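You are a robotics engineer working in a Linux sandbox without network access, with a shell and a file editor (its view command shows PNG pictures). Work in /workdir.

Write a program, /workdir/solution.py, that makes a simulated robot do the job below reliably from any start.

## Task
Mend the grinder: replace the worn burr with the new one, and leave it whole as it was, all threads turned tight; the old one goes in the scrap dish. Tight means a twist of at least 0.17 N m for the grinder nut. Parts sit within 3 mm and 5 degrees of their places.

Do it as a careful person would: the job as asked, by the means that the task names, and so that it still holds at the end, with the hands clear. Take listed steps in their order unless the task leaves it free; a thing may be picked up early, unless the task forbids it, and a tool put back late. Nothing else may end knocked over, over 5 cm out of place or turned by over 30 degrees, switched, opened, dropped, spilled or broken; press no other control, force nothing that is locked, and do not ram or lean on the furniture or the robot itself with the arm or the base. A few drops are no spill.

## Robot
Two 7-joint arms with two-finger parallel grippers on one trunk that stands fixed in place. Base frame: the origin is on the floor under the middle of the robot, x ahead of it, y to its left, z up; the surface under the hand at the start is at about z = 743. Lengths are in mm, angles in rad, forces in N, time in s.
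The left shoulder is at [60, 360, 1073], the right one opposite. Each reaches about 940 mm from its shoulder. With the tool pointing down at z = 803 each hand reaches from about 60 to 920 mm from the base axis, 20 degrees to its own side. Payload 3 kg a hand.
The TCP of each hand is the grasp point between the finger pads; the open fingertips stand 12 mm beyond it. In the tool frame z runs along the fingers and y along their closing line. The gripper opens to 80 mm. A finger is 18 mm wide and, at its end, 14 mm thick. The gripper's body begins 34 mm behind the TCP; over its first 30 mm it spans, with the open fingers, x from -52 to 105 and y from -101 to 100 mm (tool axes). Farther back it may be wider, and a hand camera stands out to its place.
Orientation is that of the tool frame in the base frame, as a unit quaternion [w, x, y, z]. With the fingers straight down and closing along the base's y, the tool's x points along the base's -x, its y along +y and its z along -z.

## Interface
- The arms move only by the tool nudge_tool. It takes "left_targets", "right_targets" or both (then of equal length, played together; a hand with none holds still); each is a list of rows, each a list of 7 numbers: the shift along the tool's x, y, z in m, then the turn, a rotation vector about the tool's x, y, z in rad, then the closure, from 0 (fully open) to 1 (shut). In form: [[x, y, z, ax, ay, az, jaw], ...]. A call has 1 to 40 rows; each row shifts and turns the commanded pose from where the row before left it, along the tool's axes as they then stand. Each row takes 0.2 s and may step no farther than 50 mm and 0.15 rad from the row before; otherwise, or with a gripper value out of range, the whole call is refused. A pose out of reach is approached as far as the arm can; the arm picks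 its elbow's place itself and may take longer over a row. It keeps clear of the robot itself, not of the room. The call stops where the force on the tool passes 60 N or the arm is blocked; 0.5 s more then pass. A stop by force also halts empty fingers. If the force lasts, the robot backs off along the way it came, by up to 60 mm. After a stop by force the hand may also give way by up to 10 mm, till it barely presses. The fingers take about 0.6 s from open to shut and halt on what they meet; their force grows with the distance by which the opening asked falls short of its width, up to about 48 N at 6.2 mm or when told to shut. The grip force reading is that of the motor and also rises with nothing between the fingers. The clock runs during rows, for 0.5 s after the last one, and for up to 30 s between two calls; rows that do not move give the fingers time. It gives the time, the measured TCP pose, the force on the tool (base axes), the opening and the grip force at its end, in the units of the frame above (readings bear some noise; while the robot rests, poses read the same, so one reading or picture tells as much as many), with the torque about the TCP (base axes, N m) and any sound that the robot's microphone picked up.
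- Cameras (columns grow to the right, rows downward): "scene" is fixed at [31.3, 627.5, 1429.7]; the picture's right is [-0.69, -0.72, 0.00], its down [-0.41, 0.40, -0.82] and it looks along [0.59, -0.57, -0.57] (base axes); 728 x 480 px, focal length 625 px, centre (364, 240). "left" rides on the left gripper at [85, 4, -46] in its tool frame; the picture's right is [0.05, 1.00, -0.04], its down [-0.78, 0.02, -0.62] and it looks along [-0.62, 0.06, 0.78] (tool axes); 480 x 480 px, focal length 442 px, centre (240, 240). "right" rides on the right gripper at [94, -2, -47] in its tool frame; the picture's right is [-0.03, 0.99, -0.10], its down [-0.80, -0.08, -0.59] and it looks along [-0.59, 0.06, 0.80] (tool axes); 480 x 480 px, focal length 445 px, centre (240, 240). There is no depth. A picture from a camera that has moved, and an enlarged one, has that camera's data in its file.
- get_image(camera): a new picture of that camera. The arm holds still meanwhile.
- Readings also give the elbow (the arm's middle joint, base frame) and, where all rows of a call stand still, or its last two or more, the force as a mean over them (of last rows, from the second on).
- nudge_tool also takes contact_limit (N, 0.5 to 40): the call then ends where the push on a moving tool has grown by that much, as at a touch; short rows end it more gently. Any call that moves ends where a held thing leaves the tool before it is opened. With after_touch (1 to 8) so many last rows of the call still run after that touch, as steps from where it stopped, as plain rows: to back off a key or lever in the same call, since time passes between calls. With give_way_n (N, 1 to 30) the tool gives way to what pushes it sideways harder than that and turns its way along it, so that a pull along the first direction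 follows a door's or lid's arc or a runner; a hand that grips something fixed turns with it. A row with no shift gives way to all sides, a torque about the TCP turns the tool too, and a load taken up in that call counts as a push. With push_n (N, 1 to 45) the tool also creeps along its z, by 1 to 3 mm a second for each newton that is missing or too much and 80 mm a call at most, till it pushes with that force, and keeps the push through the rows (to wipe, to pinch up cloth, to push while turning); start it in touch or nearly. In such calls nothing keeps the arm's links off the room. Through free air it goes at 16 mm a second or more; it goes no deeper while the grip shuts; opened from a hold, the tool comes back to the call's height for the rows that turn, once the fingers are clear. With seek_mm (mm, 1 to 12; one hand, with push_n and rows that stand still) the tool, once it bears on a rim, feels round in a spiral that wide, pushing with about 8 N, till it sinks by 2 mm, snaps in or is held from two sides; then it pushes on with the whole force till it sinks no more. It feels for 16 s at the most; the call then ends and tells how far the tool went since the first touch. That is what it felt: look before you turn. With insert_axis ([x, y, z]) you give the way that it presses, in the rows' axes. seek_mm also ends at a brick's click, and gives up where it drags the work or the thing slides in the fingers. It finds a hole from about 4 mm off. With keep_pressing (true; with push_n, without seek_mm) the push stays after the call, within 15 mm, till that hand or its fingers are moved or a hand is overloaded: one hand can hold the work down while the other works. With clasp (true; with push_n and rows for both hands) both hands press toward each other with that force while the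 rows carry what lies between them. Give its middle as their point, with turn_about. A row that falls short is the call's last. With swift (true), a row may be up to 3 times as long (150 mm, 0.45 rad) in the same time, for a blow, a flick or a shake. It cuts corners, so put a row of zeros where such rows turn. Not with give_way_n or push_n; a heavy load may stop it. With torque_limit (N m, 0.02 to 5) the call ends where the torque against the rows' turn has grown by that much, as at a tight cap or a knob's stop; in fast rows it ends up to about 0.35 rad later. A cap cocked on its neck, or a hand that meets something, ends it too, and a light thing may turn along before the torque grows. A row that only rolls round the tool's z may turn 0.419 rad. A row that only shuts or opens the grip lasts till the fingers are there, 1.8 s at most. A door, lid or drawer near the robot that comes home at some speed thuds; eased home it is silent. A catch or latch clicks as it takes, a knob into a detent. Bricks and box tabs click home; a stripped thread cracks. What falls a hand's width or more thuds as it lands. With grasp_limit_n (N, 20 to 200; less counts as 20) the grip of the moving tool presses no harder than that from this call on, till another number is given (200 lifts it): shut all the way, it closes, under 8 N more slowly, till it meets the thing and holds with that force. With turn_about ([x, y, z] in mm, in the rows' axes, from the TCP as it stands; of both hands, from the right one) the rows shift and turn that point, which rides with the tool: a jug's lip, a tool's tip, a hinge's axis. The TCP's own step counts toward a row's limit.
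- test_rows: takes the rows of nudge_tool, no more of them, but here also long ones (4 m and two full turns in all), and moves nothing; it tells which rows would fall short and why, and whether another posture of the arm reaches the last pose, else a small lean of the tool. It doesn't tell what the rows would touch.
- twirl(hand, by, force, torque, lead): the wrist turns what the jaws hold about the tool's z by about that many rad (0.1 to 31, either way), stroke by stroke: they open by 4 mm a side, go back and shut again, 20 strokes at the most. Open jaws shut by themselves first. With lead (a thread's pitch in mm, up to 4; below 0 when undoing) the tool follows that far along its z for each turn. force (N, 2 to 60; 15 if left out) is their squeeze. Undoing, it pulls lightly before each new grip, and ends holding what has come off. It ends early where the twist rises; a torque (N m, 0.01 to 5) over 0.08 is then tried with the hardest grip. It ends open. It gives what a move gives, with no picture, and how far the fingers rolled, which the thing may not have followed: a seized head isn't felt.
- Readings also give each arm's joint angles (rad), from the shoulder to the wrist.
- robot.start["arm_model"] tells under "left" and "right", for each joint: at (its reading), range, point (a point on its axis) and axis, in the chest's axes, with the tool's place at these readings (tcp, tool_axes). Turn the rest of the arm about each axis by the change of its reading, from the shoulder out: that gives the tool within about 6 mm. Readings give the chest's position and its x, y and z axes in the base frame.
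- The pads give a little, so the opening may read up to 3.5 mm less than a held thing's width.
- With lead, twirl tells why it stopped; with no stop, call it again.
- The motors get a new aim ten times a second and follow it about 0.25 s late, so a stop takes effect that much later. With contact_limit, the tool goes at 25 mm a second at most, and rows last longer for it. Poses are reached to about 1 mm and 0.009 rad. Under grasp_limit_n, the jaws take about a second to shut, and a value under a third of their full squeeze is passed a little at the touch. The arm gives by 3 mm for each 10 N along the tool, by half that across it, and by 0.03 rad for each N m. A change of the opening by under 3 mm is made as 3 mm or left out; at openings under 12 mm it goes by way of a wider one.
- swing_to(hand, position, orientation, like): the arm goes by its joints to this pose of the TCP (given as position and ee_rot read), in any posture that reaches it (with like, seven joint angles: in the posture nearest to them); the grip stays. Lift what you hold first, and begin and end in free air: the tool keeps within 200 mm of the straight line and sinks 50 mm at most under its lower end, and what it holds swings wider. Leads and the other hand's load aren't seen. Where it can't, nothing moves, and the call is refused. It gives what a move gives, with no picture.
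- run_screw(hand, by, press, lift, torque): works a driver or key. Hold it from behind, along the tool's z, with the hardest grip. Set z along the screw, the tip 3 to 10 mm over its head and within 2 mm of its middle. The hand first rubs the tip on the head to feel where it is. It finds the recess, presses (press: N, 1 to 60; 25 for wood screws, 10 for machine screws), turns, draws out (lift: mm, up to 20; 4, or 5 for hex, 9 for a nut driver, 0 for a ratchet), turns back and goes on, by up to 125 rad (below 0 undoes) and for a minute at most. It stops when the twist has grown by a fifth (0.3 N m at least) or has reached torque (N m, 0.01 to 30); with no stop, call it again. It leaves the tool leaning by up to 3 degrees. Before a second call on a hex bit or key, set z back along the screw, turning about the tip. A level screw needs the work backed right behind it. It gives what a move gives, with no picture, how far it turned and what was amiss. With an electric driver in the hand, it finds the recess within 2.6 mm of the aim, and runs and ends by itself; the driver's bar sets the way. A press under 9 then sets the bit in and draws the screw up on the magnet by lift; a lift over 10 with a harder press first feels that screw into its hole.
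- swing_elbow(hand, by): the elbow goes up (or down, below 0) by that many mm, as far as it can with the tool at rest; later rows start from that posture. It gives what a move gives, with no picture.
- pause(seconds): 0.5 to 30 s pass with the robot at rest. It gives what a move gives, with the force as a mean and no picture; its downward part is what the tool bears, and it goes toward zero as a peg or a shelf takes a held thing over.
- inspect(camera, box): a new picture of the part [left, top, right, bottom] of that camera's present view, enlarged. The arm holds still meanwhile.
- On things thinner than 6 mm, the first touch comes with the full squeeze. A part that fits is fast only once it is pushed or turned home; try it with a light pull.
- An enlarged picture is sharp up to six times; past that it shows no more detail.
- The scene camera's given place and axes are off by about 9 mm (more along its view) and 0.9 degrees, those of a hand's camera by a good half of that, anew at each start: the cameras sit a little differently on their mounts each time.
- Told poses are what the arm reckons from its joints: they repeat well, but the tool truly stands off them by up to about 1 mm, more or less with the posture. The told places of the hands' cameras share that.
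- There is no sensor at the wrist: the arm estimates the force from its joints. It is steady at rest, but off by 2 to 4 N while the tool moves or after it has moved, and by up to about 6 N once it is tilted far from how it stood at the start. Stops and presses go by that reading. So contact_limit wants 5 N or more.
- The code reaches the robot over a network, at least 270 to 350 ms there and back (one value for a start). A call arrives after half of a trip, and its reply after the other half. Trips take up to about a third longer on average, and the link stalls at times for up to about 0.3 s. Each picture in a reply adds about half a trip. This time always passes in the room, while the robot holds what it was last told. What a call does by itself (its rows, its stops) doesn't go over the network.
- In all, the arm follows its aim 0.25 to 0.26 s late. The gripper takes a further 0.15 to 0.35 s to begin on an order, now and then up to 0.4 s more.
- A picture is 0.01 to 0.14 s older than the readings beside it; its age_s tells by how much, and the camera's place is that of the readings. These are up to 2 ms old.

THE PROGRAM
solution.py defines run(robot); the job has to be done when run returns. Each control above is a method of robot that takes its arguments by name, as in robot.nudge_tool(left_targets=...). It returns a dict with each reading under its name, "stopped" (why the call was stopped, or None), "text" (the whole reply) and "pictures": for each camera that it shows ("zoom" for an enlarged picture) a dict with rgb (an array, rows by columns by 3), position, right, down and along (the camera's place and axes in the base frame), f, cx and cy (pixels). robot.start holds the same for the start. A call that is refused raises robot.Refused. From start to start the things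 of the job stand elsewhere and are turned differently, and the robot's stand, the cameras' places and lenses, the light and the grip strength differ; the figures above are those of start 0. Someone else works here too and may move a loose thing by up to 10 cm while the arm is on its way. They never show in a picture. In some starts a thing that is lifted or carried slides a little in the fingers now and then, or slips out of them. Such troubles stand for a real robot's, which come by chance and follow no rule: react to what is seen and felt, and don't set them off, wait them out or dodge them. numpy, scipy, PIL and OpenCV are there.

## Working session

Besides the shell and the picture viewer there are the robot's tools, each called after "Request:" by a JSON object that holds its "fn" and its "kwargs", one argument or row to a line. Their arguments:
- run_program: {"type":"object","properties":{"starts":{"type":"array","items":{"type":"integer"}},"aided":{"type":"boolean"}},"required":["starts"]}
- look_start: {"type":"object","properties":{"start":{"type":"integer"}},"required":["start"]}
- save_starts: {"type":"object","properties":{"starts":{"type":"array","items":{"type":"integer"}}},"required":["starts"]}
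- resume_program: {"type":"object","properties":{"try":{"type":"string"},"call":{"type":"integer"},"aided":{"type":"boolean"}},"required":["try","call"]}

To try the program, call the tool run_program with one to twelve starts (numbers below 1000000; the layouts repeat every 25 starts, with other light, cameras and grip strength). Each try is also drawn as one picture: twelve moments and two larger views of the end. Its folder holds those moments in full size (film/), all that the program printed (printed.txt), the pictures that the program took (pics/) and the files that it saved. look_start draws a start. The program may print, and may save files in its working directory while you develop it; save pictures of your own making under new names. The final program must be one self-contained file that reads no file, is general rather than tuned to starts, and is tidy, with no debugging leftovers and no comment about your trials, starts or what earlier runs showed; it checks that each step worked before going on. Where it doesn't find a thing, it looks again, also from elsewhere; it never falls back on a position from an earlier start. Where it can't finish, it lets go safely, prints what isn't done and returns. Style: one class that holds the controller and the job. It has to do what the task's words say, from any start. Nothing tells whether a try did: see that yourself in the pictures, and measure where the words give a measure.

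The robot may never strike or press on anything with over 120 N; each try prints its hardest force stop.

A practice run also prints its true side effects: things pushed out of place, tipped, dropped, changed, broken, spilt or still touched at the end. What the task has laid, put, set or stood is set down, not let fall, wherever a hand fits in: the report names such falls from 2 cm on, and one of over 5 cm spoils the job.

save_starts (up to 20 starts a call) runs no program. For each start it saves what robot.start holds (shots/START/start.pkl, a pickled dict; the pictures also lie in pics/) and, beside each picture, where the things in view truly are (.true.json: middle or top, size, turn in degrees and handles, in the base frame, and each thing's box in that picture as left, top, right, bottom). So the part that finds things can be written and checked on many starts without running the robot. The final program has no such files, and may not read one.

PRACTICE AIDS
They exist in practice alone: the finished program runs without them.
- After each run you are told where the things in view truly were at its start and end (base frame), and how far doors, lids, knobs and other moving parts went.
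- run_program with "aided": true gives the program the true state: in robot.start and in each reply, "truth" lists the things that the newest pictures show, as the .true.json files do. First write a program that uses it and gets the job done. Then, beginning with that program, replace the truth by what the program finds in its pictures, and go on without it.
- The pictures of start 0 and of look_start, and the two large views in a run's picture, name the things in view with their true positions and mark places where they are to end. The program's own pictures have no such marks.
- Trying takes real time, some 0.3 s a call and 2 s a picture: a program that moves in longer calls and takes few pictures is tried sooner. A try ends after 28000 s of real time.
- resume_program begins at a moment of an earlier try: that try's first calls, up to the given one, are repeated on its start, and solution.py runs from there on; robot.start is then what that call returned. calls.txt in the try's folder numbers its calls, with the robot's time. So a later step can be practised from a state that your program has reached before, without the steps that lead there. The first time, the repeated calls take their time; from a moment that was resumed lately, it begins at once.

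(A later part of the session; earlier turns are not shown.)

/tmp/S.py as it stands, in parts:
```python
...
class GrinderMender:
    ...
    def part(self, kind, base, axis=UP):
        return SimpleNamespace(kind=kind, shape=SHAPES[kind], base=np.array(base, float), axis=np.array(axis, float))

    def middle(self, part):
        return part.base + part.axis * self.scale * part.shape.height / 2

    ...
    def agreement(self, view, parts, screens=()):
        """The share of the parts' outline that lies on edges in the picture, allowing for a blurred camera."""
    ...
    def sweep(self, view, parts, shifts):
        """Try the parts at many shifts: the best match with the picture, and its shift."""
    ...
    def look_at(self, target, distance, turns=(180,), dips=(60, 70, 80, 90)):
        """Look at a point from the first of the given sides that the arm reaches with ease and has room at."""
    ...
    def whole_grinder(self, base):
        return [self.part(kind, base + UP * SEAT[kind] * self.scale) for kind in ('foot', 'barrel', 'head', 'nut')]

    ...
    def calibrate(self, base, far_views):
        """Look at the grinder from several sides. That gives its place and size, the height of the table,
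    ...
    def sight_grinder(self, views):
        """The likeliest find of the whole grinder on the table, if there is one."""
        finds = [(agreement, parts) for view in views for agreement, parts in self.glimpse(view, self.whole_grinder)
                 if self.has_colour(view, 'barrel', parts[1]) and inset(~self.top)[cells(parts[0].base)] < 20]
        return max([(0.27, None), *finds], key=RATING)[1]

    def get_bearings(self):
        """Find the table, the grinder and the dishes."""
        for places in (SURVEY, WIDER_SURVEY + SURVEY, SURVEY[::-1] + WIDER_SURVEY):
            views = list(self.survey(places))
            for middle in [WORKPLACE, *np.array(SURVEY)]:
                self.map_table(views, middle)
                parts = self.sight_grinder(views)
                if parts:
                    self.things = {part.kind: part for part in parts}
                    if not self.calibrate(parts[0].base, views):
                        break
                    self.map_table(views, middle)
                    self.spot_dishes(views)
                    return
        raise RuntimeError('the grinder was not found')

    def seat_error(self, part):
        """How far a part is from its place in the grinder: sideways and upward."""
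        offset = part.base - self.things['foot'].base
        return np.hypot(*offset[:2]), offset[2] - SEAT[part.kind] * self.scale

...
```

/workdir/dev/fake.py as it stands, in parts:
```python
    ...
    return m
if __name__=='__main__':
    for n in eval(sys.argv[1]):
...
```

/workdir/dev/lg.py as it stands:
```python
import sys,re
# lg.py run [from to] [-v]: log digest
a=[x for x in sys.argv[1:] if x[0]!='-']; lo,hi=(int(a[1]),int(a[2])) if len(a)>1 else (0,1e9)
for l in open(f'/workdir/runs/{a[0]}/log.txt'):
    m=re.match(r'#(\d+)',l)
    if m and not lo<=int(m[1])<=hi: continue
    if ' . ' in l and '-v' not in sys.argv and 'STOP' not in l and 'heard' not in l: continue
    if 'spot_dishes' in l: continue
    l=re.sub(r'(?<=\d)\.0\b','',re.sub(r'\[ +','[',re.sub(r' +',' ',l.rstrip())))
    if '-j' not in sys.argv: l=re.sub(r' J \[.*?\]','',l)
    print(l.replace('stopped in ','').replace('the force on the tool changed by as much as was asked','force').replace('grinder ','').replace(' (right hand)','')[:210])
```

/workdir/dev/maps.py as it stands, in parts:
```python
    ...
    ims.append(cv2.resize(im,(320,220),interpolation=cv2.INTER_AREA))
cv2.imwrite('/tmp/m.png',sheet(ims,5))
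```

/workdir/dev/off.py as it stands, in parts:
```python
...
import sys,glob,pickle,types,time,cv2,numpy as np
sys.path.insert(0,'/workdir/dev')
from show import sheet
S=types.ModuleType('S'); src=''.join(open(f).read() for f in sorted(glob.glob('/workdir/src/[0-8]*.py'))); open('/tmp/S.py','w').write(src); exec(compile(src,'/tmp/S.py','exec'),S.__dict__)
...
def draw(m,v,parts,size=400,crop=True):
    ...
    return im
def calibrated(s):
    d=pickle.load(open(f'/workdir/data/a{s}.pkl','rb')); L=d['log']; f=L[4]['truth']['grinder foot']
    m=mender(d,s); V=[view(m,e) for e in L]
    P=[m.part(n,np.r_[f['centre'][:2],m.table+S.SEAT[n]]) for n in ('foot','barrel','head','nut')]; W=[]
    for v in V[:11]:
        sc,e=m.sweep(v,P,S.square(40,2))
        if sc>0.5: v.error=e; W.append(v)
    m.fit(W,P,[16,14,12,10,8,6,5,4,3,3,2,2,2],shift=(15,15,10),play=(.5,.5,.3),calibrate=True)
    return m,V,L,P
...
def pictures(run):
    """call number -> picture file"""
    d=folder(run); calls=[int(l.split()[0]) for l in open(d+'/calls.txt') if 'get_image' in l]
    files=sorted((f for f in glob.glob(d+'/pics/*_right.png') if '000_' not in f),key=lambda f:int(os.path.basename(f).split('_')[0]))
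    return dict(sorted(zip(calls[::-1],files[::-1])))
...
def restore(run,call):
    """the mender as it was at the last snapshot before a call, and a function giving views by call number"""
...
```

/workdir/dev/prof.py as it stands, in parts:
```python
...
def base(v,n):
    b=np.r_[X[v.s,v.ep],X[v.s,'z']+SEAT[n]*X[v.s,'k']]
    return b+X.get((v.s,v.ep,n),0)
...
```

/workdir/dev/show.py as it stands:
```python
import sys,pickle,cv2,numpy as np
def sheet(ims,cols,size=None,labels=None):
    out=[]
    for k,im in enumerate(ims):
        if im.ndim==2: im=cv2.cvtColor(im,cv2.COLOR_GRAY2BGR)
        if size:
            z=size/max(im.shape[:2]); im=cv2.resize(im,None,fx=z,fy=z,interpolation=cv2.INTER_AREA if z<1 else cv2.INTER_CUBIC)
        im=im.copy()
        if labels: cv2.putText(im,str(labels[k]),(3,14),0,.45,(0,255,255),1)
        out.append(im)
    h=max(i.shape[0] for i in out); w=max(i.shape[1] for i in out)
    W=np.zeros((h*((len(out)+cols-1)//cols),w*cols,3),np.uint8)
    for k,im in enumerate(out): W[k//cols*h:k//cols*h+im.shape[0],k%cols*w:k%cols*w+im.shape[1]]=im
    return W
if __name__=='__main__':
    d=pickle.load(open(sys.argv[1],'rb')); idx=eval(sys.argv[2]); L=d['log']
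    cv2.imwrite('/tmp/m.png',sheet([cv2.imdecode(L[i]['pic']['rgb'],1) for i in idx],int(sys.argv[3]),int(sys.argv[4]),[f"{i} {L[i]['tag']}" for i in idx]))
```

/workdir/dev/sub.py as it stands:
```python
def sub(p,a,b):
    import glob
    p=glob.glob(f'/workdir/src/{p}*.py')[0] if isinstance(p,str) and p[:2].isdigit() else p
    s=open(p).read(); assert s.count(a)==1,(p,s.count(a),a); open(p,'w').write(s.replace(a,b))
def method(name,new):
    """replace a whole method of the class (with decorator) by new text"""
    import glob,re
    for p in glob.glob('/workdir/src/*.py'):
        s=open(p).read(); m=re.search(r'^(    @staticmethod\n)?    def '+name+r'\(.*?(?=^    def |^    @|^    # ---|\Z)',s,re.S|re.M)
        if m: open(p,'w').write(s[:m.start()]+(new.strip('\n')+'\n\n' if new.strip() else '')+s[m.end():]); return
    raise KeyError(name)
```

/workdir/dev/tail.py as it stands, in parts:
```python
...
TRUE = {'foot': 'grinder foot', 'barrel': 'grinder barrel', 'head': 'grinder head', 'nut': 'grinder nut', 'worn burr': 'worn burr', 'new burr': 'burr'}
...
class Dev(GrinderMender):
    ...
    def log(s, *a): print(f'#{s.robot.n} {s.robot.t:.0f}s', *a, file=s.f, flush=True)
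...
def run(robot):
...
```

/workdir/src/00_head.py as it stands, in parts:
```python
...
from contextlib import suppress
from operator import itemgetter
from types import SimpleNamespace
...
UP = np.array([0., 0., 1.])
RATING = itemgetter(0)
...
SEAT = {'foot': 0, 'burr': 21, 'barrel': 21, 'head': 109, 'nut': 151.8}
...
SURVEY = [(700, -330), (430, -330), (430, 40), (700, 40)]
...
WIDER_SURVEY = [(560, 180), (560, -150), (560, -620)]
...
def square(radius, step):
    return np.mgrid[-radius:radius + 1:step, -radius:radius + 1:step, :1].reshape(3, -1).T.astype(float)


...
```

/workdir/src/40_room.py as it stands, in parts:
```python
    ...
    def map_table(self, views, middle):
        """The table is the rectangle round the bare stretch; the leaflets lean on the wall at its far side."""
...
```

```bash
cd /workdir && mkdir -p data/flip && for d in runs/031_start*; do s=${d##*start}; mkdir -p data/flip/$s; cp $d/flip.pkl $d/state.pkl $d/log.txt $d/calls.txt data/flip/$s/; echo "== $s $(grep -c PHOTO $d/log.txt)"; grep -E "RES .*FAIL|FIXED|!! pick|!! set_down" $d/log.txt | cut -c1-110; grep "RES " $d/log.txt | grep -v FAIL | awk '{printf "%s:%s ", $4, $NF}'; echo; done
```

```text
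== 37 14
#214 476s   !! set_down LookupError('the right arm fell short') 
#214 476s RES new burr FAILED LookupError('the right arm fell short')
new:162 nut:88 nut:0 head:180 head:0 barrel:90 barrel:0 
== 49 15
#537 1037s   !! set_down LookupError('the barrel slipped out of the fingers') 
#537 1037s RES barrel FAILED LookupError('the barrel slipped out of the fingers')
new:180 new:0 nut:88 nut:0 head:180 head:0 
== 50 16
new:180 new:0 nut:88 nut:0 head:178 head:0 barrel:90 barrel:0 
== 51 13
#272 464s   !! pick new burr LookupError('the new burr is not where it was') 
#272 464s RES new burr FAILED LookupError('the new burr is not where it was')
new:90 nut:83 nut:0 head:178 head:0 barrel:90 barrel:0 
== 52 8
#317 644s FIXED
#337 676s   !! set_down LookupError('there is no room to set the nut down') 
#337 676s RES nut FAILED LookupError('there is no room to set the nut down')
#337 676s   !! set_down LookupError('there is no room to set the nut down') 
new:171 new:0 
== 53 4
#127 308s   !! pick barrel LookupError('the barrel has shifted') 
#161 374s   !! pick new burr LookupError('the new burr has shifted') 
#161 374s RES new burr FAILED LookupError('the new burr has shifted')
#181 409s   !! pick nut LookupError('the nut is not where it was') 
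#181 409s RES nut FAILED LookupError('the nut is not where it was')
#201 443s   !! pick head LookupError('the head has shifted') 
#201 443s RES head FAILED LookupError('the head has shifted')
#221 473s   !! pick barrel LookupError('the barrel has shifted') 
#221 473s RES barrel FAILED LookupError('the barrel has shifted')

== 54 15
new:90 new:0 nut:180 nut:0 head:90 head:0 barrel:90 barrel:0 
== 56 12
#165 372s   !! set_down LookupError('the right arm fell short') 
#165 372s RES new burr FAILED LookupError('the right arm fell short')
#273 542s   !! set_down LookupError('the right arm fell short') 
#273 542s RES nut FAILED LookupError('the right arm fell short')
nut:88 head:179 head:0 barrel:90 barrel:0 
```

```bash
cd /workdir && for n in 127 161 181 201 221; do python dev/lg.py 031_start53 $((n-3)) $n | grep -E "TRUE|spot" | cut -c1-120; done; echo; python dev/lg.py 031_start37 204 214 -v -j | grep -v TRUE | cut -c1-170; grep -h "out of reach" runs/031_start*/log.txt | sed 's/.*as the arm can//' | cut -c1-200; python dev/lg.py 031_start56 158 165 -v -j | grep -v TRUE| cut -c1-170;  python dev/lg.py 031_start56 266 273 -v -j | grep -v TRUE| cut -c1-170
```

```text
#124 301s spot True 0.88 foot [532.1 -130 828] tilt 0 err [1.1 0 -3] truetilt 0 | worn burr [532.1 -130 776.2] tilt 0
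#127 308s spot True 1.09 foot [530.3 -138 828] tilt 0 err [-0.7 -8 -3] truetilt 0 | worn burr [530.3 -138 776.2] tilt 0
#161 374s spot True 0.84 new burr [464 21.4 761.9] tilt 3 err [9 6.4 -1.1] truetilt 0
#181 409s spot False 0.41 nut [521.8 -367.6 752.6] tilt 0 err [1.8 2.4 -4.4] truetilt 0
#201 443s spot True 0.51 head [684.3 -369.5 766.6] tilt 0 err [13.3 0.5 -4.4] truetilt 0
#221 473s spot True 0.95 barrel [670.3 -517.1 794.1] tilt 0 err [-4.7 -4.1 -3.9] truetilt 0

#204 456s PHOTO new burr [486.2 -486.4 746.7] tilt 180 err [-3.8 2.6 -9.3] truetilt 162
#204 456s RES new burr -1 new burr [486.2 -486.4 746.7] tilt 180 err [-3.8 2.6 -9.3] truetilt 162
#206 459s . travel>go r 3 [442.9 -527.9 63.1] [43 38] e [-0.4 -0.9 -0.1] F [-1.6 -0.1 2.3] Tz 0.02 op 51.2 J [-0.1 0.4 -0.6 2.5 1.6 1.1 0.3]
#207 459s spot True 0.79 new burr [487.9 -487.1 746.7] tilt 180 err [-2.1 1.9 -9.3] truetilt 162
#208 461s . close_on>go r 3 [464.6 -509.5 41.9] [43 38] e [0.4 0.1 -0.6] F [-0.5 0.7 2] Tz -0.04 op 51.2 J [-0.1 0.5 -0.5 2.5 1.7 1.1 0.3]
#209 461s spot True 0.75 new burr [487.8 -487 746.7] tilt 180 err [-2.2 2 -9.3] truetilt 162
#210 465s . close_on>creep r 11 [488.2 -487.4 17.2] [43 38] e [0.4 -0.4 0.2] F [-0.6 -0.5 2.3] Tz 0.02 op 51.2 J [-0 0.6 -0.5 2.4 1.8 1.1 0.3]
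#211 467s . close_on>grip r 1 [488.2 -487.2 17.1] [43 38] e [0.4 -0.2 0.1] F [-0.6 0.2 2.1] Tz -0.03 op 38.3 J [-0 0.6 -0.5 2.4 1.8 1.1 0.3]
#211 467s pick new burr -> True
#213 473s . travel>go r 21 [514.3 -515.9 50.5] [151 120] e [0.9 0.4 1.2] F [0.2 1.6 -0.6] Tz -0.11 op 38.3 J [-0.4 0.5 0.2 2.6 0.4 -0.6 -0.2]
#214 476s . set_down>creep r 9 [513.3 -516.5 22.8] [151 120] e [0 0 0] F [-0.4 1.8 -1.1] Tz -0.07 op 38.3 J [-0 0.6 -0.2 2.6 0 -0.6 0.3] right hand out of reach, approach
#214 476s !! set_down LookupError('the right arm fell short')
#214 476s RES new burr FAILED LookupError('the right arm fell short')
: row 9 (row 9: joint 6 at its end (1 is at the shoulder); short by 4.0 mm and 0.0 rad)
: row 7 (row 7: joint 6 at its end (1 is at the shoulder); short by 3.0 mm and 0.0 rad)
: row 2 (row 2: joint 6 at its end (1 is at the shoulder); short by 3.0 mm and 0.0 rad)
#158 356s spot True 0.92 new burr [458 1.6 756.9] tilt 2 err [1 -0.4 -0.1] truetilt 0
#159 358s . close_on>go r 3 [465.5 -34.3 47] [102 27] e [-0.2 0.3 0.3] F [-0.9 0.7 2.5] Tz -0.13 op 49.1 J [0.4 0.6 0 2.2 1.6 1.1 0.4]
#160 358s spot True 0.92 new burr [458.1 1.6 756.9] tilt 2 err [1.1 -0.4 -0.1] truetilt 0
#161 362s . close_on>creep r 11 [458.4 1.7 27.3] [102 27] e [0.4 0.2 -0.6] F [-2.6 -0.7 0] Tz -0.22 op 49.1 J [0.4 0.6 0 2.2 1.7 1 0.4]
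#162 363s . close_on>grip r 1 [458.4 1.6 27.3] [102 27] e [0.4 0.1 -0.6] F [-2.7 -0.7 0] Tz -0.24 op 36.6 J [0.4 0.6 0 2.2 1.7 1 0.4]
#162 363s pick new burr -> True
#164 370s . travel>go r 21 [476.8 -134.8 46.1] [198 120] e [0.1 -0.5 -0.2] F [1 2.2 -0.1] Tz -0.12 op 36 J [0.9 0.5 -0.4 2.7 -0 -0.5 0.4]
#165 372s . set_down>creep r 8 [476.8 -134 23] [198 120] e [0 0 0] F [0.7 1.3 -0.5] Tz -0.07 op 36 J [0.9 0.6 -0.3 2.6 -0 -0.6 0.4] right hand out of reach, approached as
#165 372s !! set_down LookupError('the right arm fell short')
#165 372s RES new burr FAILED LookupError('the right arm fell short')
#266 527s spot True 0.48 nut [521 -370.2 754.9] tilt 90 err [-0 -0.2 -0.1] truetilt 88
#267 529s . close_on>go r 4 [508.3 -401.4 37.7] [69 38] e [-0.4 0.1 -0.1] F [1.1 1.9 -0.4] Tz 0.06 op 34.8 J [-0 0.5 -0.3 2.4 1.5 1.1 0.3]
#268 529s spot True 0.76 nut [520.6 -369.9 754.9] tilt 90 err [-0.4 0.1 -0.1] truetilt 88
#269 532s . close_on>creep r 9 [517.9 -375.9 17.2] [69 38] e [-0.1 0.5 0.3] F [-0.2 3 0.8] Tz -0.17 op 34.8 J [0 0.5 -0.3 2.4 1.6 1 0.3]
#270 534s . close_on>grip r 1 [518.2 -376.4 17.1] [69 38] e [0.2 0 0.2] F [0.1 2.5 0.7] Tz -0.13 op 21.8 J [0 0.5 -0.3 2.4 1.6 1 0.3]
#270 534s pick nut -> True
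#272 540s . travel>go r 22 [515.6 -368.3 45] [169 120] e [0.4 0.7 0.1] F [-0.3 2.3 0.9] Tz -0.22 op 21.8 J [0.3 0.5 -0.2 2.7 0.1 -0.6 0.2]
#273 542s . set_down>creep r 8 [516.1 -368.3 40.1] [169 120] e [0 0 0] F [0.3 2.2 -0.2] Tz -0.08 op 21.8 J [0.3 0.5 -0.3 2.7 0 -0.6 0.3] right hand out of reach, approach
#273 542s !! set_down LookupError('the right arm fell short')
#273 542s RES nut FAILED LookupError('the right arm fell short')
```

```bash
cd /workdir && python dev/lg.py 031_start52 296 337 | cut -c1-130; python dev/lg.py 031_start52 336 337 -v | grep " \. " | cut -c1-130; echo; python dev/lg.py 031_start49 532 537 -v | cut -c1-150
```

```text
#297 609s spot True 0.88 nut [547 -404 749.1] tilt 90 err [-0 -0 0.1] truetilt 90
#299 614s pick nut -> True
#301 618s TRUE nut [550, -399, 787] tilt 154 yaw -79
#302 621s TRUE nut [550, -401, 757] tilt 154 yaw -80
#303 622s TRUE nut [548, -423, 749] tilt 88 yaw 4
#304 624s set_down ->
#305 624s spot False 0.23 nut [550 -400 745] tilt 180 err [2 23 -4] truetilt 88
#308 628s spot True 0.64 foot [584.7 -169.9 816.8] tilt 0 err [-0.3 1.1 -0.2] truetilt 0 | worn burr [584.6 -169.9 767.5] tilt 0 e
#308 628s find_stack ->
#317 644s confirm nut -> nut [547.9 -422.4 748.7] tilt 89 err [-0.1 0.6 -0.3] truetilt 88
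#317 644s hunt nut ->
#317 644s find nut -> nut [547.9 -422.4 748.7] tilt 89 err [-0.1 0.6 -0.3] truetilt 88
#317 644s FIXED
#329 664s PHOTO nut [547.9 -422.4 748.7] tilt 91 err [-0.1 0.6 -0.3] truetilt 88
#330 664s spot True 0.66 nut [548.3 -424.5 748.7] tilt 91 err [0.3 -1.5 -0.3] truetilt 88
#330 664s find nut -> nut [548.3 -424.5 748.7] tilt 91 err [0.3 -1.5 -0.3] truetilt 88
#333 670s spot True 0.68 nut [547.7 -425.6 748.7] tilt 91 err [-0.3 -2.6 -0.3] truetilt 88
#335 672s spot True 0.75 nut [547.5 -425.1 748.7] tilt 91 err [-0.5 -2.1 -0.3] truetilt 88
#337 676s pick nut -> True
#337 676s !! set_down LookupError('there is no room to set the nut down')
#337 676s RES nut FAILED LookupError('there is no room to set the nut down')
#337 676s !! set_down LookupError('there is no room to set the nut down')
#337 676s !! recover LookupError('there is no room to set the nut down')
#337 676s Traceback (most recent call last):
 File "solution.py", line 1481, in RESUME
 m.take(name); m.put_aside(); part = locate(name)
 ~~~~~~~~~~~^^
 File "solution.py", line 1283, in put_aside
 self.set_down(self.free_spots())
 ~~~~~~~~~~~~~^^^^^^^^^^^^^^^^^^^
 File "solution.py", line 1438, in wrap
 try: r = fn(s, *a, **k)
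 ~~^^^^^^^^^^^^
 File "solution.py", line 1051, in set_down
 raise LookupError(f'there is no room to set the {self.held.name} down')
LookupError: there is no room to set the nut down

During handling of the above exception, another exception occurred:

Traceback (most recent call last):
 File "solution.py", line 1446, in run
 if 'RESUME' in globals(): RESUME(m)
 ~~~~~~^^^
 File "solution.py", line 1487, in RESUME
 m.log('RES', name, 'FAILED', repr(e)); m.recover()
 ~~~~~~~~~^^
 File "solution.py", line 1438, in wrap
 try: r = fn(s, *a, **k)
 ~~^^^^^^^^^^^^
 File "solution.py", line 1330, in recover
 self.set_down(self.free_spots())
 ~~~~~~~~~~~~~^^^^^^^^^^^^^^^^^^^
 File "solution.py", line 1438, in wrap
 try: r = fn(s, *a, **k)
 ~~^^^^^^^^^^^^
 File "solution.py", line 1051, in set_down
 raise LookupError(f'there is no room to set the {self.held.name} down')
LookupError: there is no room to set the nut down

#337 676s END scale 0.9864078174709543 table 737.4737213561867 eye [3.6 2.1 1.5] real 915.7155804634094
#336 675s . close_on>creep r 9 [547.8 -431.9 16.8] [89 110] e [0.5 0.4 -0] F [0 1 -1.5] Tz 0.25 op 35.1
#337 676s . close_on>grip r 1 [547.8 -431.9 16.8] [89 110] e [0.5 0.4 -0] F [0 0.9 -1.6] Tz 0.28 op 22.1

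#532 1027s spot True 0.79 barrel [554.1 -483.1 758.8] tilt 90 err [0.1 -0.1 -1.2] truetilt 90
#533 1031s . close_on>creep r 14 [547.7 -480.5 29.4] [155 90] e [0.1 -0.4 0.1] F [2.1 -1 -0.2] Tz 0.25 op 70.5
#534 1033s . close_on>grip r 1 [547.6 -479.8 29.4] [155 90] e [0 0.3 0.1] F [2 -0.9 -0.2] Tz 0.28 op 50.7
#534 1033s pick barrel -> True
#536 1036s TRUE barrel [544, -487, 772] tilt 98 yaw -137
#536 1036s . travel>go r 3 [543.5 -487.2 81.6] [155 90] e [0.1 -0.2 0.3] F [1.3 0.3 0.2] Tz -0.14 op 51.5
#537 1037s TRUE barrel [549, -485, 760] tilt 90 yaw -117
#537 1037s . set_down>creep r 15 [543.5 -486.8 79.9] [155 90] e [0 0 0] F [1.1 0.1 0.5] Tz 0.07 op 0 STOP row 1: the held thing left the tool; the com
#537 1037s !! set_down LookupError('the barrel slipped out of the fingers')
#537 1037s RES barrel FAILED LookupError('the barrel slipped out of the fingers')
```

```bash
cd /workdir && for s in 37 49 50 51 52 53 54 56; do mkdir -p data/r031/$s/pics; cp runs/031_start$s/{log.txt,state.pkl} data/r031/$s/; head -45 runs/031_start$s/calls.txt > data/r031/$s/calls.txt; n=$(grep -c get_image data/r031/$s/calls.txt); for f in $(ls runs/031_start$s/pics/*_right.png | grep -v 000_ | head -$n); do cp $f ${f%.png}.json data/r031/$s/pics/; done; done; ls data/r031/53/pics | head -4; cat > dev/cal.py <<'EOF'
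import sys,re; sys.path.insert(0,'/workdir/dev')
from off import *
def cal(run,ims=None):
    m,V=restore(run,0); ks=list(pictures(run)); far=[V(k) for k in ks[:4]]; near=[V(k) for k in ks[4:9]]; it=iter(near)
    m.look_at=lambda *a: next(it); m.map_table(far,S.WORKPLACE); p=m.sight_grinder(far)
    g=re.search(r'foot \[(.*?)\] tilt 0 err \[(.*?)\]',open(run+'/log.txt').read()); true=np.array(g[1].split(),float)-np.array(g[2].split(),float)
    fit=m.fit; got={}
    def f(views,parts,*x,**k):
        fit(views,parts,*x,**k)
        if len(parts)<4 or not k.get('calibrate'): return
        got['s']=f"ag {np.array([m.agreement(v,parts) for v in near])} err {np.array([np.abs(v.error).max() for v in views]).round(1)} eye {(m.eye_at-m.mount[0]).round(1)} sc {m.scale:.3f} TRUE {(m.middle(parts[0])-true).round(1)} "+str(np.array([m.middle(q)[2]-parts[0].base[2]-m.scale*(S.SEAT[q.kind]+q.shape.height/2) for q in parts[1:]]).round(1))
        if ims is not None: ims[:]=[draw(m,v,parts,400) for v in views]
    m.fit=f; t=time.time(); ok=m.calibrate(p[0].base,far); print(run[-6:],int(ok),re.sub(' +',' ',got.get('s','')),f'{time.time()-t:.0f}s',flush=True)
if __name__=='__main__':
    ims=[]
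    for r in sys.argv[1:]: cal(r,ims)
    cv2.imwrite('/tmp/m.png',sheet(ims,4))
EOF
python dev/cal.py data/r030/* data/r031/{49,50,51,52,54,56,53}
```

```text
005_right.json
005_right.png
008_right.json
008_right.png
030/37 1 ag [0.66 0.78 0.77 0.79 0.7 ] err [0.1 0.1 0.1 0.1 0.2 0.1 0. ] eye [-5. 4. 3.] sc 1.003 TRUE [ 0.6 0.5 -0.2] [-0.1 0.1 0.1] 2s
030/38 1 ag [0.61 0.61 0.6 0.63 0.61] err [0.1 0.1 0.1 0.1 0.1 0.1 0. ] eye [-4.1 0.2 -0.5] sc 0.994 TRUE [-0.4 0.1 -0.5] [-0. 0.2 0. ] 2s
030/39 1 ag [0.73 0.8 0.74 0.74 0.74] err [0.1 0.2 0.1 0.1 0.3 0.1] eye [-8.9 -0. 0.3] sc 0.967 TRUE [-0.4 0.2 -0.3] [0. 0.1 0.3] 1s
030/40 1 ag [0.63 0.65 0.69 0.73 0.68] err [0. 0.1 0.1 0.1 0.1 0.1 0.1] eye [-7. -2.6 8.7] sc 1.000 TRUE [ 0.4 -0.5 0.2] [-0. 0.1 -0. ] 2s
030/41 1 ag [0.66 0.76 0.75 0.79 0.69] err [0.2 0.1 0.1 0.1 0.1 0.1] eye [-5.3 0.9 4.1] sc 0.950 TRUE [-0. 0.2 -1.2] [-0. -0.1 1.8] 1s
030/42 1 ag [0.7 0.83 0.77 0.78 0.71] err [0.3 0.5 0.2 0.3 0.8 0.3 0.1] eye [ 2.2 -0.3 -8. ] sc 0.958 TRUE [ 0.2 -0.4 -1.3] [ 0.1 -0. 0.9] 2s
030/43 1 ag [0.62 0.79 0.75 0.74 0.64] err [0.2 0.2 0.1 0.2 0.3 0.3 0.2] eye [0.5 0.6 1.5] sc 1.028 TRUE [-1. 0.9 -0.4] [0. 0. 1.3] 2s
030/44 1 ag [0.64 0.75 0.67 0.69 0.63] err [0.2 0.1 0.2 0.2 0.3 0.2] eye [-3.4 -2.9 -1.1] sc 0.984 TRUE [ 0.1 -0.6 -0.3] [-0. 0.1 0.5] 1s
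030/45 1 ag [0.68 0.73 0.71 0.74 0.64] err [0.1 0.1 0.2 0.2 0.4 0.1 0.2] eye [-6.7 -1. 4.4] sc 0.972 TRUE [-0.1 -0.2 -0.2] [ 0.1 -0.1 0.6] 2s
030/46 1 ag [0.62 0.66 0.59 0.58 0.66] err [0.1 0.1 0.3 0.2 0.2 0.1 0.3] eye [-6.6 0.2 4.6] sc 1.045 TRUE [-0.3 -0. -0.7] [ 0.2 -0.1 -2.7] 2s
030/47 1 ag [0.71 0.83 0.8 0.79 0.72] err [0.1 0. 0.2 0.2 0.1 0.1 0.1] eye [-3.5 -0.7 -2.6] sc 0.963 TRUE [-0. 0.4 -0.7] [-0. 0. 1.] 2s
030/48 1 ag [0.67 0.79 0.76 0.77 0.75] err [0.1 0.2 0.1 0.1 0.1 0.1] eye [ 6.9 0.6 -2.3] sc 0.974 TRUE [ 0.3 -0.2 -1. ] [-0. 0.1 0.1] 1s
031/49 1 ag [0.64 0.73 0.64 0.64 0.69] err [0.3 0.2 0.1 0.1 0.2 0.2 0.1] eye [ 3.7 1.4 -2.3] sc 0.979 TRUE [-0.2 0.4 -0.9] [0.1 0.1 0.3] 2s
031/50 1 ag [0.67 0.78 0.77 0.78 0.67] err [0.1 0.1 0.1 0.2 0.4 0.2] eye [ 4.2 5.4 -4.5] sc 0.968 TRUE [ 0.2 -0.4 0.1] [0. 0.1 1.3] 1s
031/51 1 ag [0.66 0.77 0.72 0.77 0.68] err [0.1 0.1 0.1 0.1 0.2 0.1] eye [-6.1 -0.1 4. ] sc 0.943 TRUE [-0.1 -0.1 0.2] [0. 0.1 0.9] 1s
031/52 1 ag [0.71 0.83 0.79 0.82 0.68] err [0. 0.1 0.1 0.1 0.1 0.1 0.1] eye [3.6 2.1 1.5] sc 0.986 TRUE [ 0. 0.2 -0.2] [0. 0.1 0.2] 2s
031/54 1 ag [0.67 0.79 0.76 0.78 0.7 ] err [0.1 0.1 0.1 0.1 0.2 0.1] eye [-10.5 0.1 3.9] sc 0.987 TRUE [-0.2 0.5 0. ] [-0. -0.1 0.7] 1s
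031/56 1 ag [0.65 0.63 0.75 0.67 0.57] err [0.2 0.2 0.1 0.1 0.1 0.1] eye [-5.6 8.4 4.6] sc 0.960 TRUE [ 0.7 -0.1 -0.3] [-0. 0.1 0.1] 1s
031/53 1 ag [0.52 0.4 0.4 0.39 0.56] err [0.1 0.5 0.4 0.3 0.2] eye [-12.3 0.1 -2.8] sc 1.037 TRUE [-0.7 0.1 -3. ] [ 0.1 -0.1 -2. ] 1s
```

View /tmp/m.png

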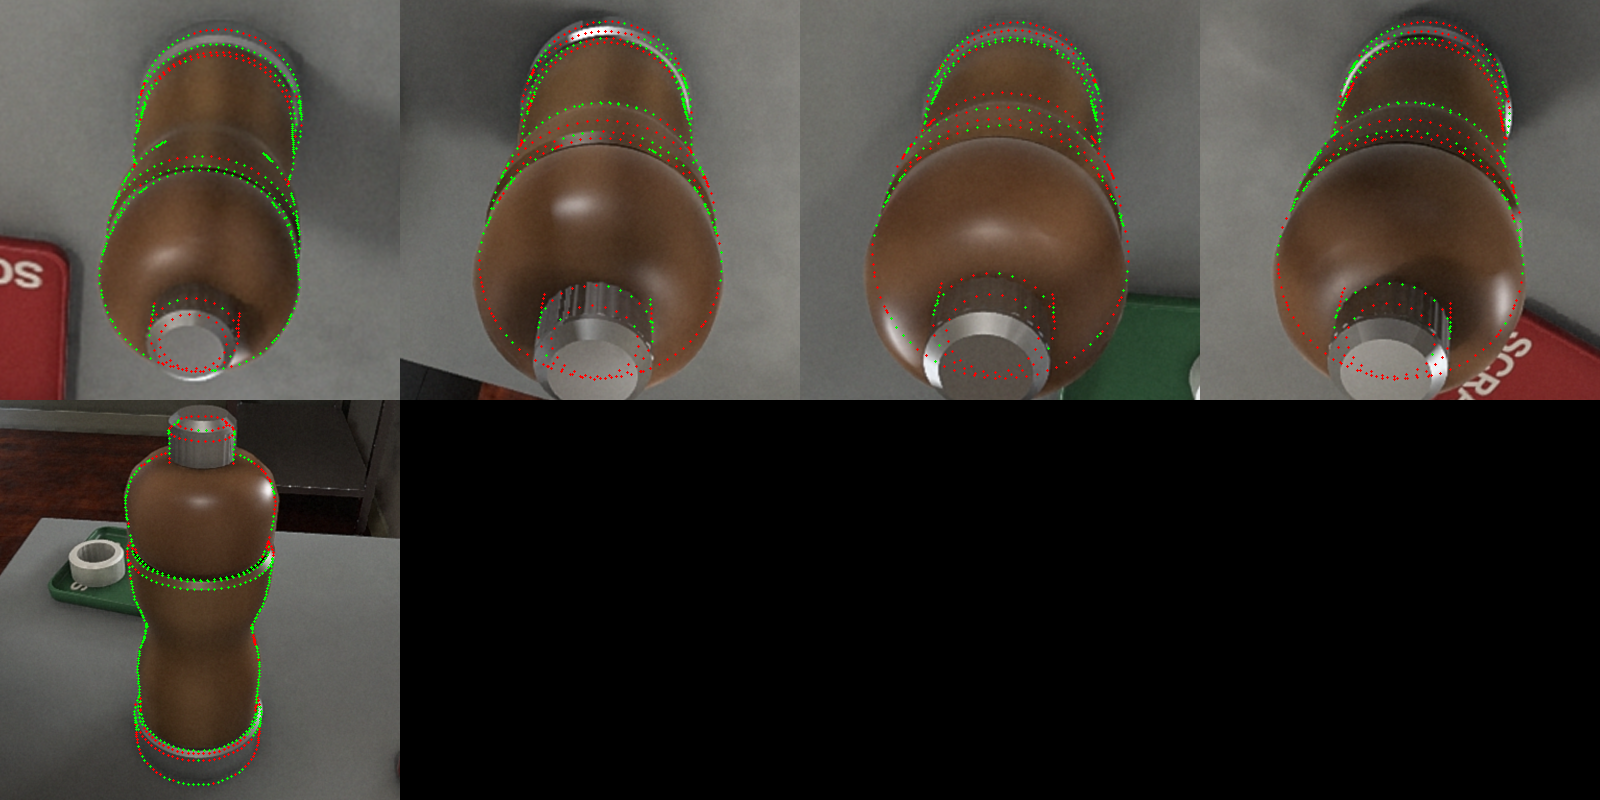

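```bash
cd /workdir && cat > /tmp/e.py <<'EOF'
import sys; sys.path.insert(0,'/workdir/dev')
from sub import *
method('calibrate','''
    def look_round(self, base):
        """Views of the grinder from several sides; none if it is not there."""
        views = []
        for height, distance, turns, dips in ((90, 340, (180,), (90,)), (125, 190, (345,), (90,)),
                                              (125, 190, (230,), (90,)), (125, 190, (115,), (90,)),
                                              (90, 245, (60, 45), (8, 25))):
            view = self.look_at(base + UP * height, distance, turns, dips)
            if view:
                if self.sweep(view, self.whole_grinder(base), square(44, 2))[0] < 0.4:
                    return []
                views.append(view)
        return views

    def fit_grinder(self, base, scale, near_views, far_views):
        """Fit the whole grinder and the camera to views, from one first guess. Gives the agreement and the result."""
        (self.eye_at, self.eye_axes), self.scale = self.mount, scale
        parts, views = self.whole_grinder(base), [copy(view) for view in near_views]
        top = parts[2:]
        for view in views:
            view.error = self.sweep(view, top, self.sweep(view, parts, square(44, 2))[1] + square(12, 2))[1]
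        self.fit(views, top, [12, 10, 8, 6, 4], shift=(15, 15, 10), calibrate=True)
        parts = self.whole_grinder(top[0].base - UP * SEAT['head'] * self.scale)
        for view in map(copy, far_views):
            match, view.error = self.sweep(view, parts, square(30, 2))
            if match > 0.55:
                views.append(view)
        self.fit(views, parts, [16, 14, 12, 10, 8, 6, 5, 4, 3, 3, 2, 2, 2],
                 shift=(15, 15, 10), play=(0.5, 0.5, 0.3), calibrate=True)
        agreement = np.mean([self.agreement(view, parts) * (np.abs(view.error).max() < 2)
                             for view in views[:len(near_views)]])
        return agreement, parts, (self.eye_at, self.eye_axes), self.scale

    def calibrate(self, base, far_views, least):
        """Find the grinder's place and size, the height of the table, and how the camera truly sits on the hand.
        Tells whether the result has at least so much agreement."""
        views = self.look_round(base)
        if len(views) < 4:
            return False
        fits = [self.fit_grinder(base + UP * rise, scale, views, far_views)
                for scale in (0.95, 1, 1.05) for rise in (-8, 0, 8)]
        agreement, parts, (self.eye_at, self.eye_axes), self.scale = max(fits, key=RATING)
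        if agreement < least:
            (self.eye_at, self.eye_axes), self.scale = self.mount, 1.
            return False
        self.table = parts[0].base[2]
        self.sharpness = min(1, self.sharpness * agreement / 0.72)
        self.things = {part.kind: part for part in parts}
        self.things['worn burr'] = self.part('burr', parts[0].base + UP * SEAT['burr'] * self.scale)
        return True
''')
sub('50',"for places in (SURVEY, WIDER_SURVEY + SURVEY, SURVEY[::-1] + WIDER_SURVEY):","for places, least in ((SURVEY, 0.52), (WIDER_SURVEY + SURVEY, 0.48), (SURVEY[::-1] + WIDER_SURVEY, 0.4)):")
sub('50',"self.calibrate(parts[0].base, views)","self.calibrate(parts[0].base, views, least)")
sub('00',"from operator","from copy import copy\nfrom operator")
EOF
python /tmp/e.py; cat > dev/cal.py <<'EOF'
import sys,re; sys.path.insert(0,'/workdir/dev')
from off import *
def cal(run):
    m,V=restore(run,0); ks=list(pictures(run)); far=[V(k) for k in ks[:4]]; near=[V(k) for k in ks[4:9]]; it=iter(near)
    m.look_at=lambda *a: next(it); m.map_table(far,S.WORKPLACE); p=m.sight_grinder(far)
    g=re.search(r'foot \[(.*?)\] tilt 0 err \[(.*?)\]',open(run+'/log.txt').read())
    if not g: return
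    true=np.array(g[1].split(),float)-np.array(g[2].split(),float); sw=min(m.sweep(v,p,S.square(44,2))[0] for v in near)
    fg=m.fit_grinder; A=[]
    def f(*a): r=fg(*a); A.append(r[0]); return r
    m.fit_grinder=f; t=time.time(); ok=m.calibrate(p[0].base,far,0.3)
    if not ok: print(run,'FAILED',sw); return
    T=m.things; print(run[-6:],f'sw {sw:.2f}',*[f'{100*a:.0f}' for a in A],f'| sc {m.scale:.3f}',(m.eye_at-m.mount[0]).round(1),'TRUE',(m.middle(T['foot'])-true).round(1),'nut %.1f'%m.seat_error(T['nut'])[1],f'{time.time()-t:.0f}s',flush=True)
if __name__=='__main__':
    for r in sys.argv[1:]: cal(r)
EOF
export OMP_NUM_THREADS=1 OPENBLAS_NUM_THREADS=1; (python dev/cal.py data/r030/* data/r031/{49,50,51,52,54,56,53} > /tmp/a.txt &  python dev/cal.py data/r029/* data/r026/* > /tmp/b.txt; wait); cat /tmp/a.txt /tmp/b.txt | tr -s ' '
```

```text
030/37 sw 0.73 55 74 74 74 74 74 74 74 47 | sc 1.002 [-5. 3.9 3.2] TRUE [ 0.6 0.5 -0.2] nut 0.1 13s
030/38 sw 0.65 57 55 61 61 61 61 61 61 61 | sc 0.995 [-4. 0.2 -0.6] TRUE [-0.4 0.1 -0.6] nut 0.0 12s
030/39 sw 0.59 75 75 75 75 75 75 75 62 49 | sc 0.967 [-8.9 -0. 0.4] TRUE [-0.5 0.2 -0.3] nut 0.3 12s
030/40 sw 0.68 52 69 68 68 68 67 68 67 67 | sc 0.995 [-7.5 -2.7 9.6] TRUE [ 0.5 -0.6 0.3] nut 0.0 13s
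030/41 sw 0.58 73 73 73 73 73 68 66 41 41 | sc 0.950 [-5.3 0.9 4.2] TRUE [-0. 0.2 -1.2] nut 1.8 12s
030/42 sw 0.63 76 76 76 76 76 66 43 35 43 | sc 0.958 [ 2.2 -0.3 -8. ] TRUE [ 0.2 -0.4 -1.3] nut 0.9 13s
030/43 sw 0.67 53 61 71 71 71 71 71 71 71 | sc 1.025 [0.1 0.7 2.1] TRUE [-1. 0.9 -0.3] nut 1.3 13s
030/44 sw 0.56 68 68 68 68 68 67 67 52 61 | sc 0.984 [-3.3 -2.9 -1.2] TRUE [ 0.1 -0.6 -0.3] nut 0.5 11s
030/45 sw 0.67 70 70 70 70 70 70 70 70 70 | sc 0.976 [-6.1 -1. 3.6] TRUE [-0.1 -0.2 -0.3] nut 0.5 13s
030/46 sw 0.50 26 33 38 36 62 59 60 76 76 | sc 1.042 [-5.7 0.4 6.8] TRUE [-0.2 -0.1 0. ] nut 1.0 13s
030/47 sw 0.70 77 77 77 77 77 77 77 63 43 | sc 0.962 [-3.6 -0.7 -2.5] TRUE [-0. 0.3 -0.6] nut 1.0 13s
030/48 sw 0.68 75 75 75 75 75 75 75 66 35 | sc 0.973 [ 6.7 0.6 -2.1] TRUE [ 0.3 -0.2 -1. ] nut 0.1 11s
031/49 sw 0.50 67 67 67 67 67 54 60 41 41 | sc 0.979 [ 3.8 1.4 -2.3] TRUE [-0.2 0.4 -0.8] nut 0.3 13s
031/50 sw 0.63 74 74 74 74 74 63 74 61 31 | sc 0.970 [ 4.3 5.4 -4.8] TRUE [ 0.2 -0.4 0. ] nut 1.3 12s
031/51 sw 0.64 72 72 72 72 72 72 72 55 30 | sc 0.943 [-6.1 -0.1 3.9] TRUE [-0.1 -0.1 0.2] nut 0.9 13s
031/52 sw 0.57 76 76 76 77 76 76 76 76 57 | sc 0.987 [3.6 2.1 1.4] TRUE [ 0. 0.2 -0.2] nut 0.2 14s
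031/54 sw 0.55 48 74 74 67 74 74 74 74 74 | sc 0.987 [-10.4 0.1 3.9] TRUE [-0.2 0.5 0. ] nut 0.7 13s
031/56 sw 0.50 60 66 66 65 65 65 66 66 60 | sc 0.961 [-5.6 8.4 4.5] TRUE [ 0.7 -0.1 -0.2] nut 0.1 12s
031/53 sw 0.49 31 40 45 45 45 74 73 73 73 | sc 1.016 [-7.1 0.5 7.9] TRUE [-0.4 0.3 -0.4] nut 0.0 11s
r029/0 sw 0.72 75 74 75 75 75 75 75 75 74 | sc 0.975 [ 1.9 -6.2 3.6] TRUE [0.4 1.5 0.3] nut 1.2 12s
r029/1 sw 0.60 72 72 72 72 72 69 72 57 38 | sc 0.945 [-2.5 2.1 -1.3] TRUE [ 0.8 -0.6 0.1] nut 0.9 12s
029/10 sw 0.69 62 63 70 70 70 70 70 69 70 | sc 0.976 [1.4 0.7 4.8] TRUE [ 0.4 -0.6 -0.4] nut 2.0 13s
029/11 sw 0.75 59 73 73 73 73 73 73 73 73 | sc 1.026 [0.3 5.3 4.8] TRUE [-0.3 -0.4 -0.6] nut 1.1 13s
r029/2 sw 0.65 70 70 70 70 70 71 70 55 40 | sc 0.991 [-2. 0.1 -3.5] TRUE [-0.3 -0.8 -1.1] nut 0.4 12s
029/21 sw 0.61 33 52 55 57 57 72 67 72 72 | sc 1.039 [ 4.3 -1.1 1.5] TRUE [-0.2 0.2 0.5] nut 1.1 13s
r029/4 sw 0.67 58 54 77 67 77 77 77 77 77 | sc 0.984 [-0.7 2.6 5.5] TRUE [-0.3 0.1 0.2] nut 0.8 12s
r029/5 sw 0.57 65 65 65 65 65 65 64 63 23 | sc 0.944 [-4.8 -1.2 0.9] TRUE [-0.3 0.2 -0.1] nut 1.7 12s
r029/6 sw 0.65 72 73 72 72 72 72 72 56 38 | sc 0.956 [0.9 3.9 0.6] TRUE [-0.5 -0.1 0.7] nut -0.3 12s
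r029/7 sw 0.70 71 75 75 75 75 75 75 72 69 | sc 0.946 [-3. 9.4 1. ] TRUE [0.7 0.5 0.8] nut 1.7 14s
r029/8 sw 0.64 62 72 78 78 78 78 78 78 78 | sc 0.987 [-7.1 -0.8 4.6] TRUE [-0. -0.1 -0.7] nut 1.4 12s
026/12 sw 0.76 74 73 73 73 73 73 73 73 40 | sc 1.002 [-4.7 -3. -1.6] TRUE [0.8 1. 0.6] nut 0.1 14s
026/15 sw 0.76 61 67 67 67 67 67 67 68 59 | sc 1.005 [-0.1 -2.6 0.5] TRUE [ 1.4 0.2 -0.2] nut 0.2 13s
026/16 sw 0.62 74 74 74 74 74 74 74 67 29 | sc 0.950 [-6.2 6.5 7.4] TRUE [ 0.4 0.1 -0.8] nut 2.1 12s
026/18 sw 0.71 60 69 80 80 80 80 80 80 80 | sc 1.019 [-1. 4.4 1.2] TRUE [-0.2 -0. -0.7] nut 1.3 12s
026/19 sw 0.59 65 65 65 65 65 65 65 60 40 | sc 0.988 [-1. -1.4 1.7] TRUE [ 1. -0.4 0.4] nut 0.6 14s
026/20 sw 0.74 68 74 73 74 73 73 73 73 73 | sc 0.976 [0.2 4.1 6.2] TRUE [ 0.1 0.4 -0. ] nut 0.6 12s
026/21 sw 0.61 39 48 51 53 55 73 73 73 73 | sc 1.040 [ 4.4 -1. 1.4] TRUE [-0.2 0.2 0.6] nut 1.1 14s
data/r026/22 FAILED 0.0
026/23 sw 0.76 67 71 71 71 72 71 72 70 47 | sc 0.973 [ 1.6 -0.4 -2.3] TRUE [-0. -0.1 -1. ] nut 0.0 12s
026/24 sw 0.64 71 71 71 71 71 54 71 36 29 | sc 0.983 [-6.4 2.2 7. ] TRUE [ 0.1 0.3 -1.3] nut 0.5 12s
r026/3 sw 0.51 31 38 62 42 61 71 71 71 71 | sc 1.017 [-7.6 -0. 4.1] TRUE [ 0. 0.5 -0.9] nut 0.2 12s
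r026/9 sw 0.54 58 58 58 58 58 51 53 53 38 | sc 0.970 [ 0.7 2.7 -2.8] TRUE [-0.6 0.5 -1. ] nut 0.5 11s
```

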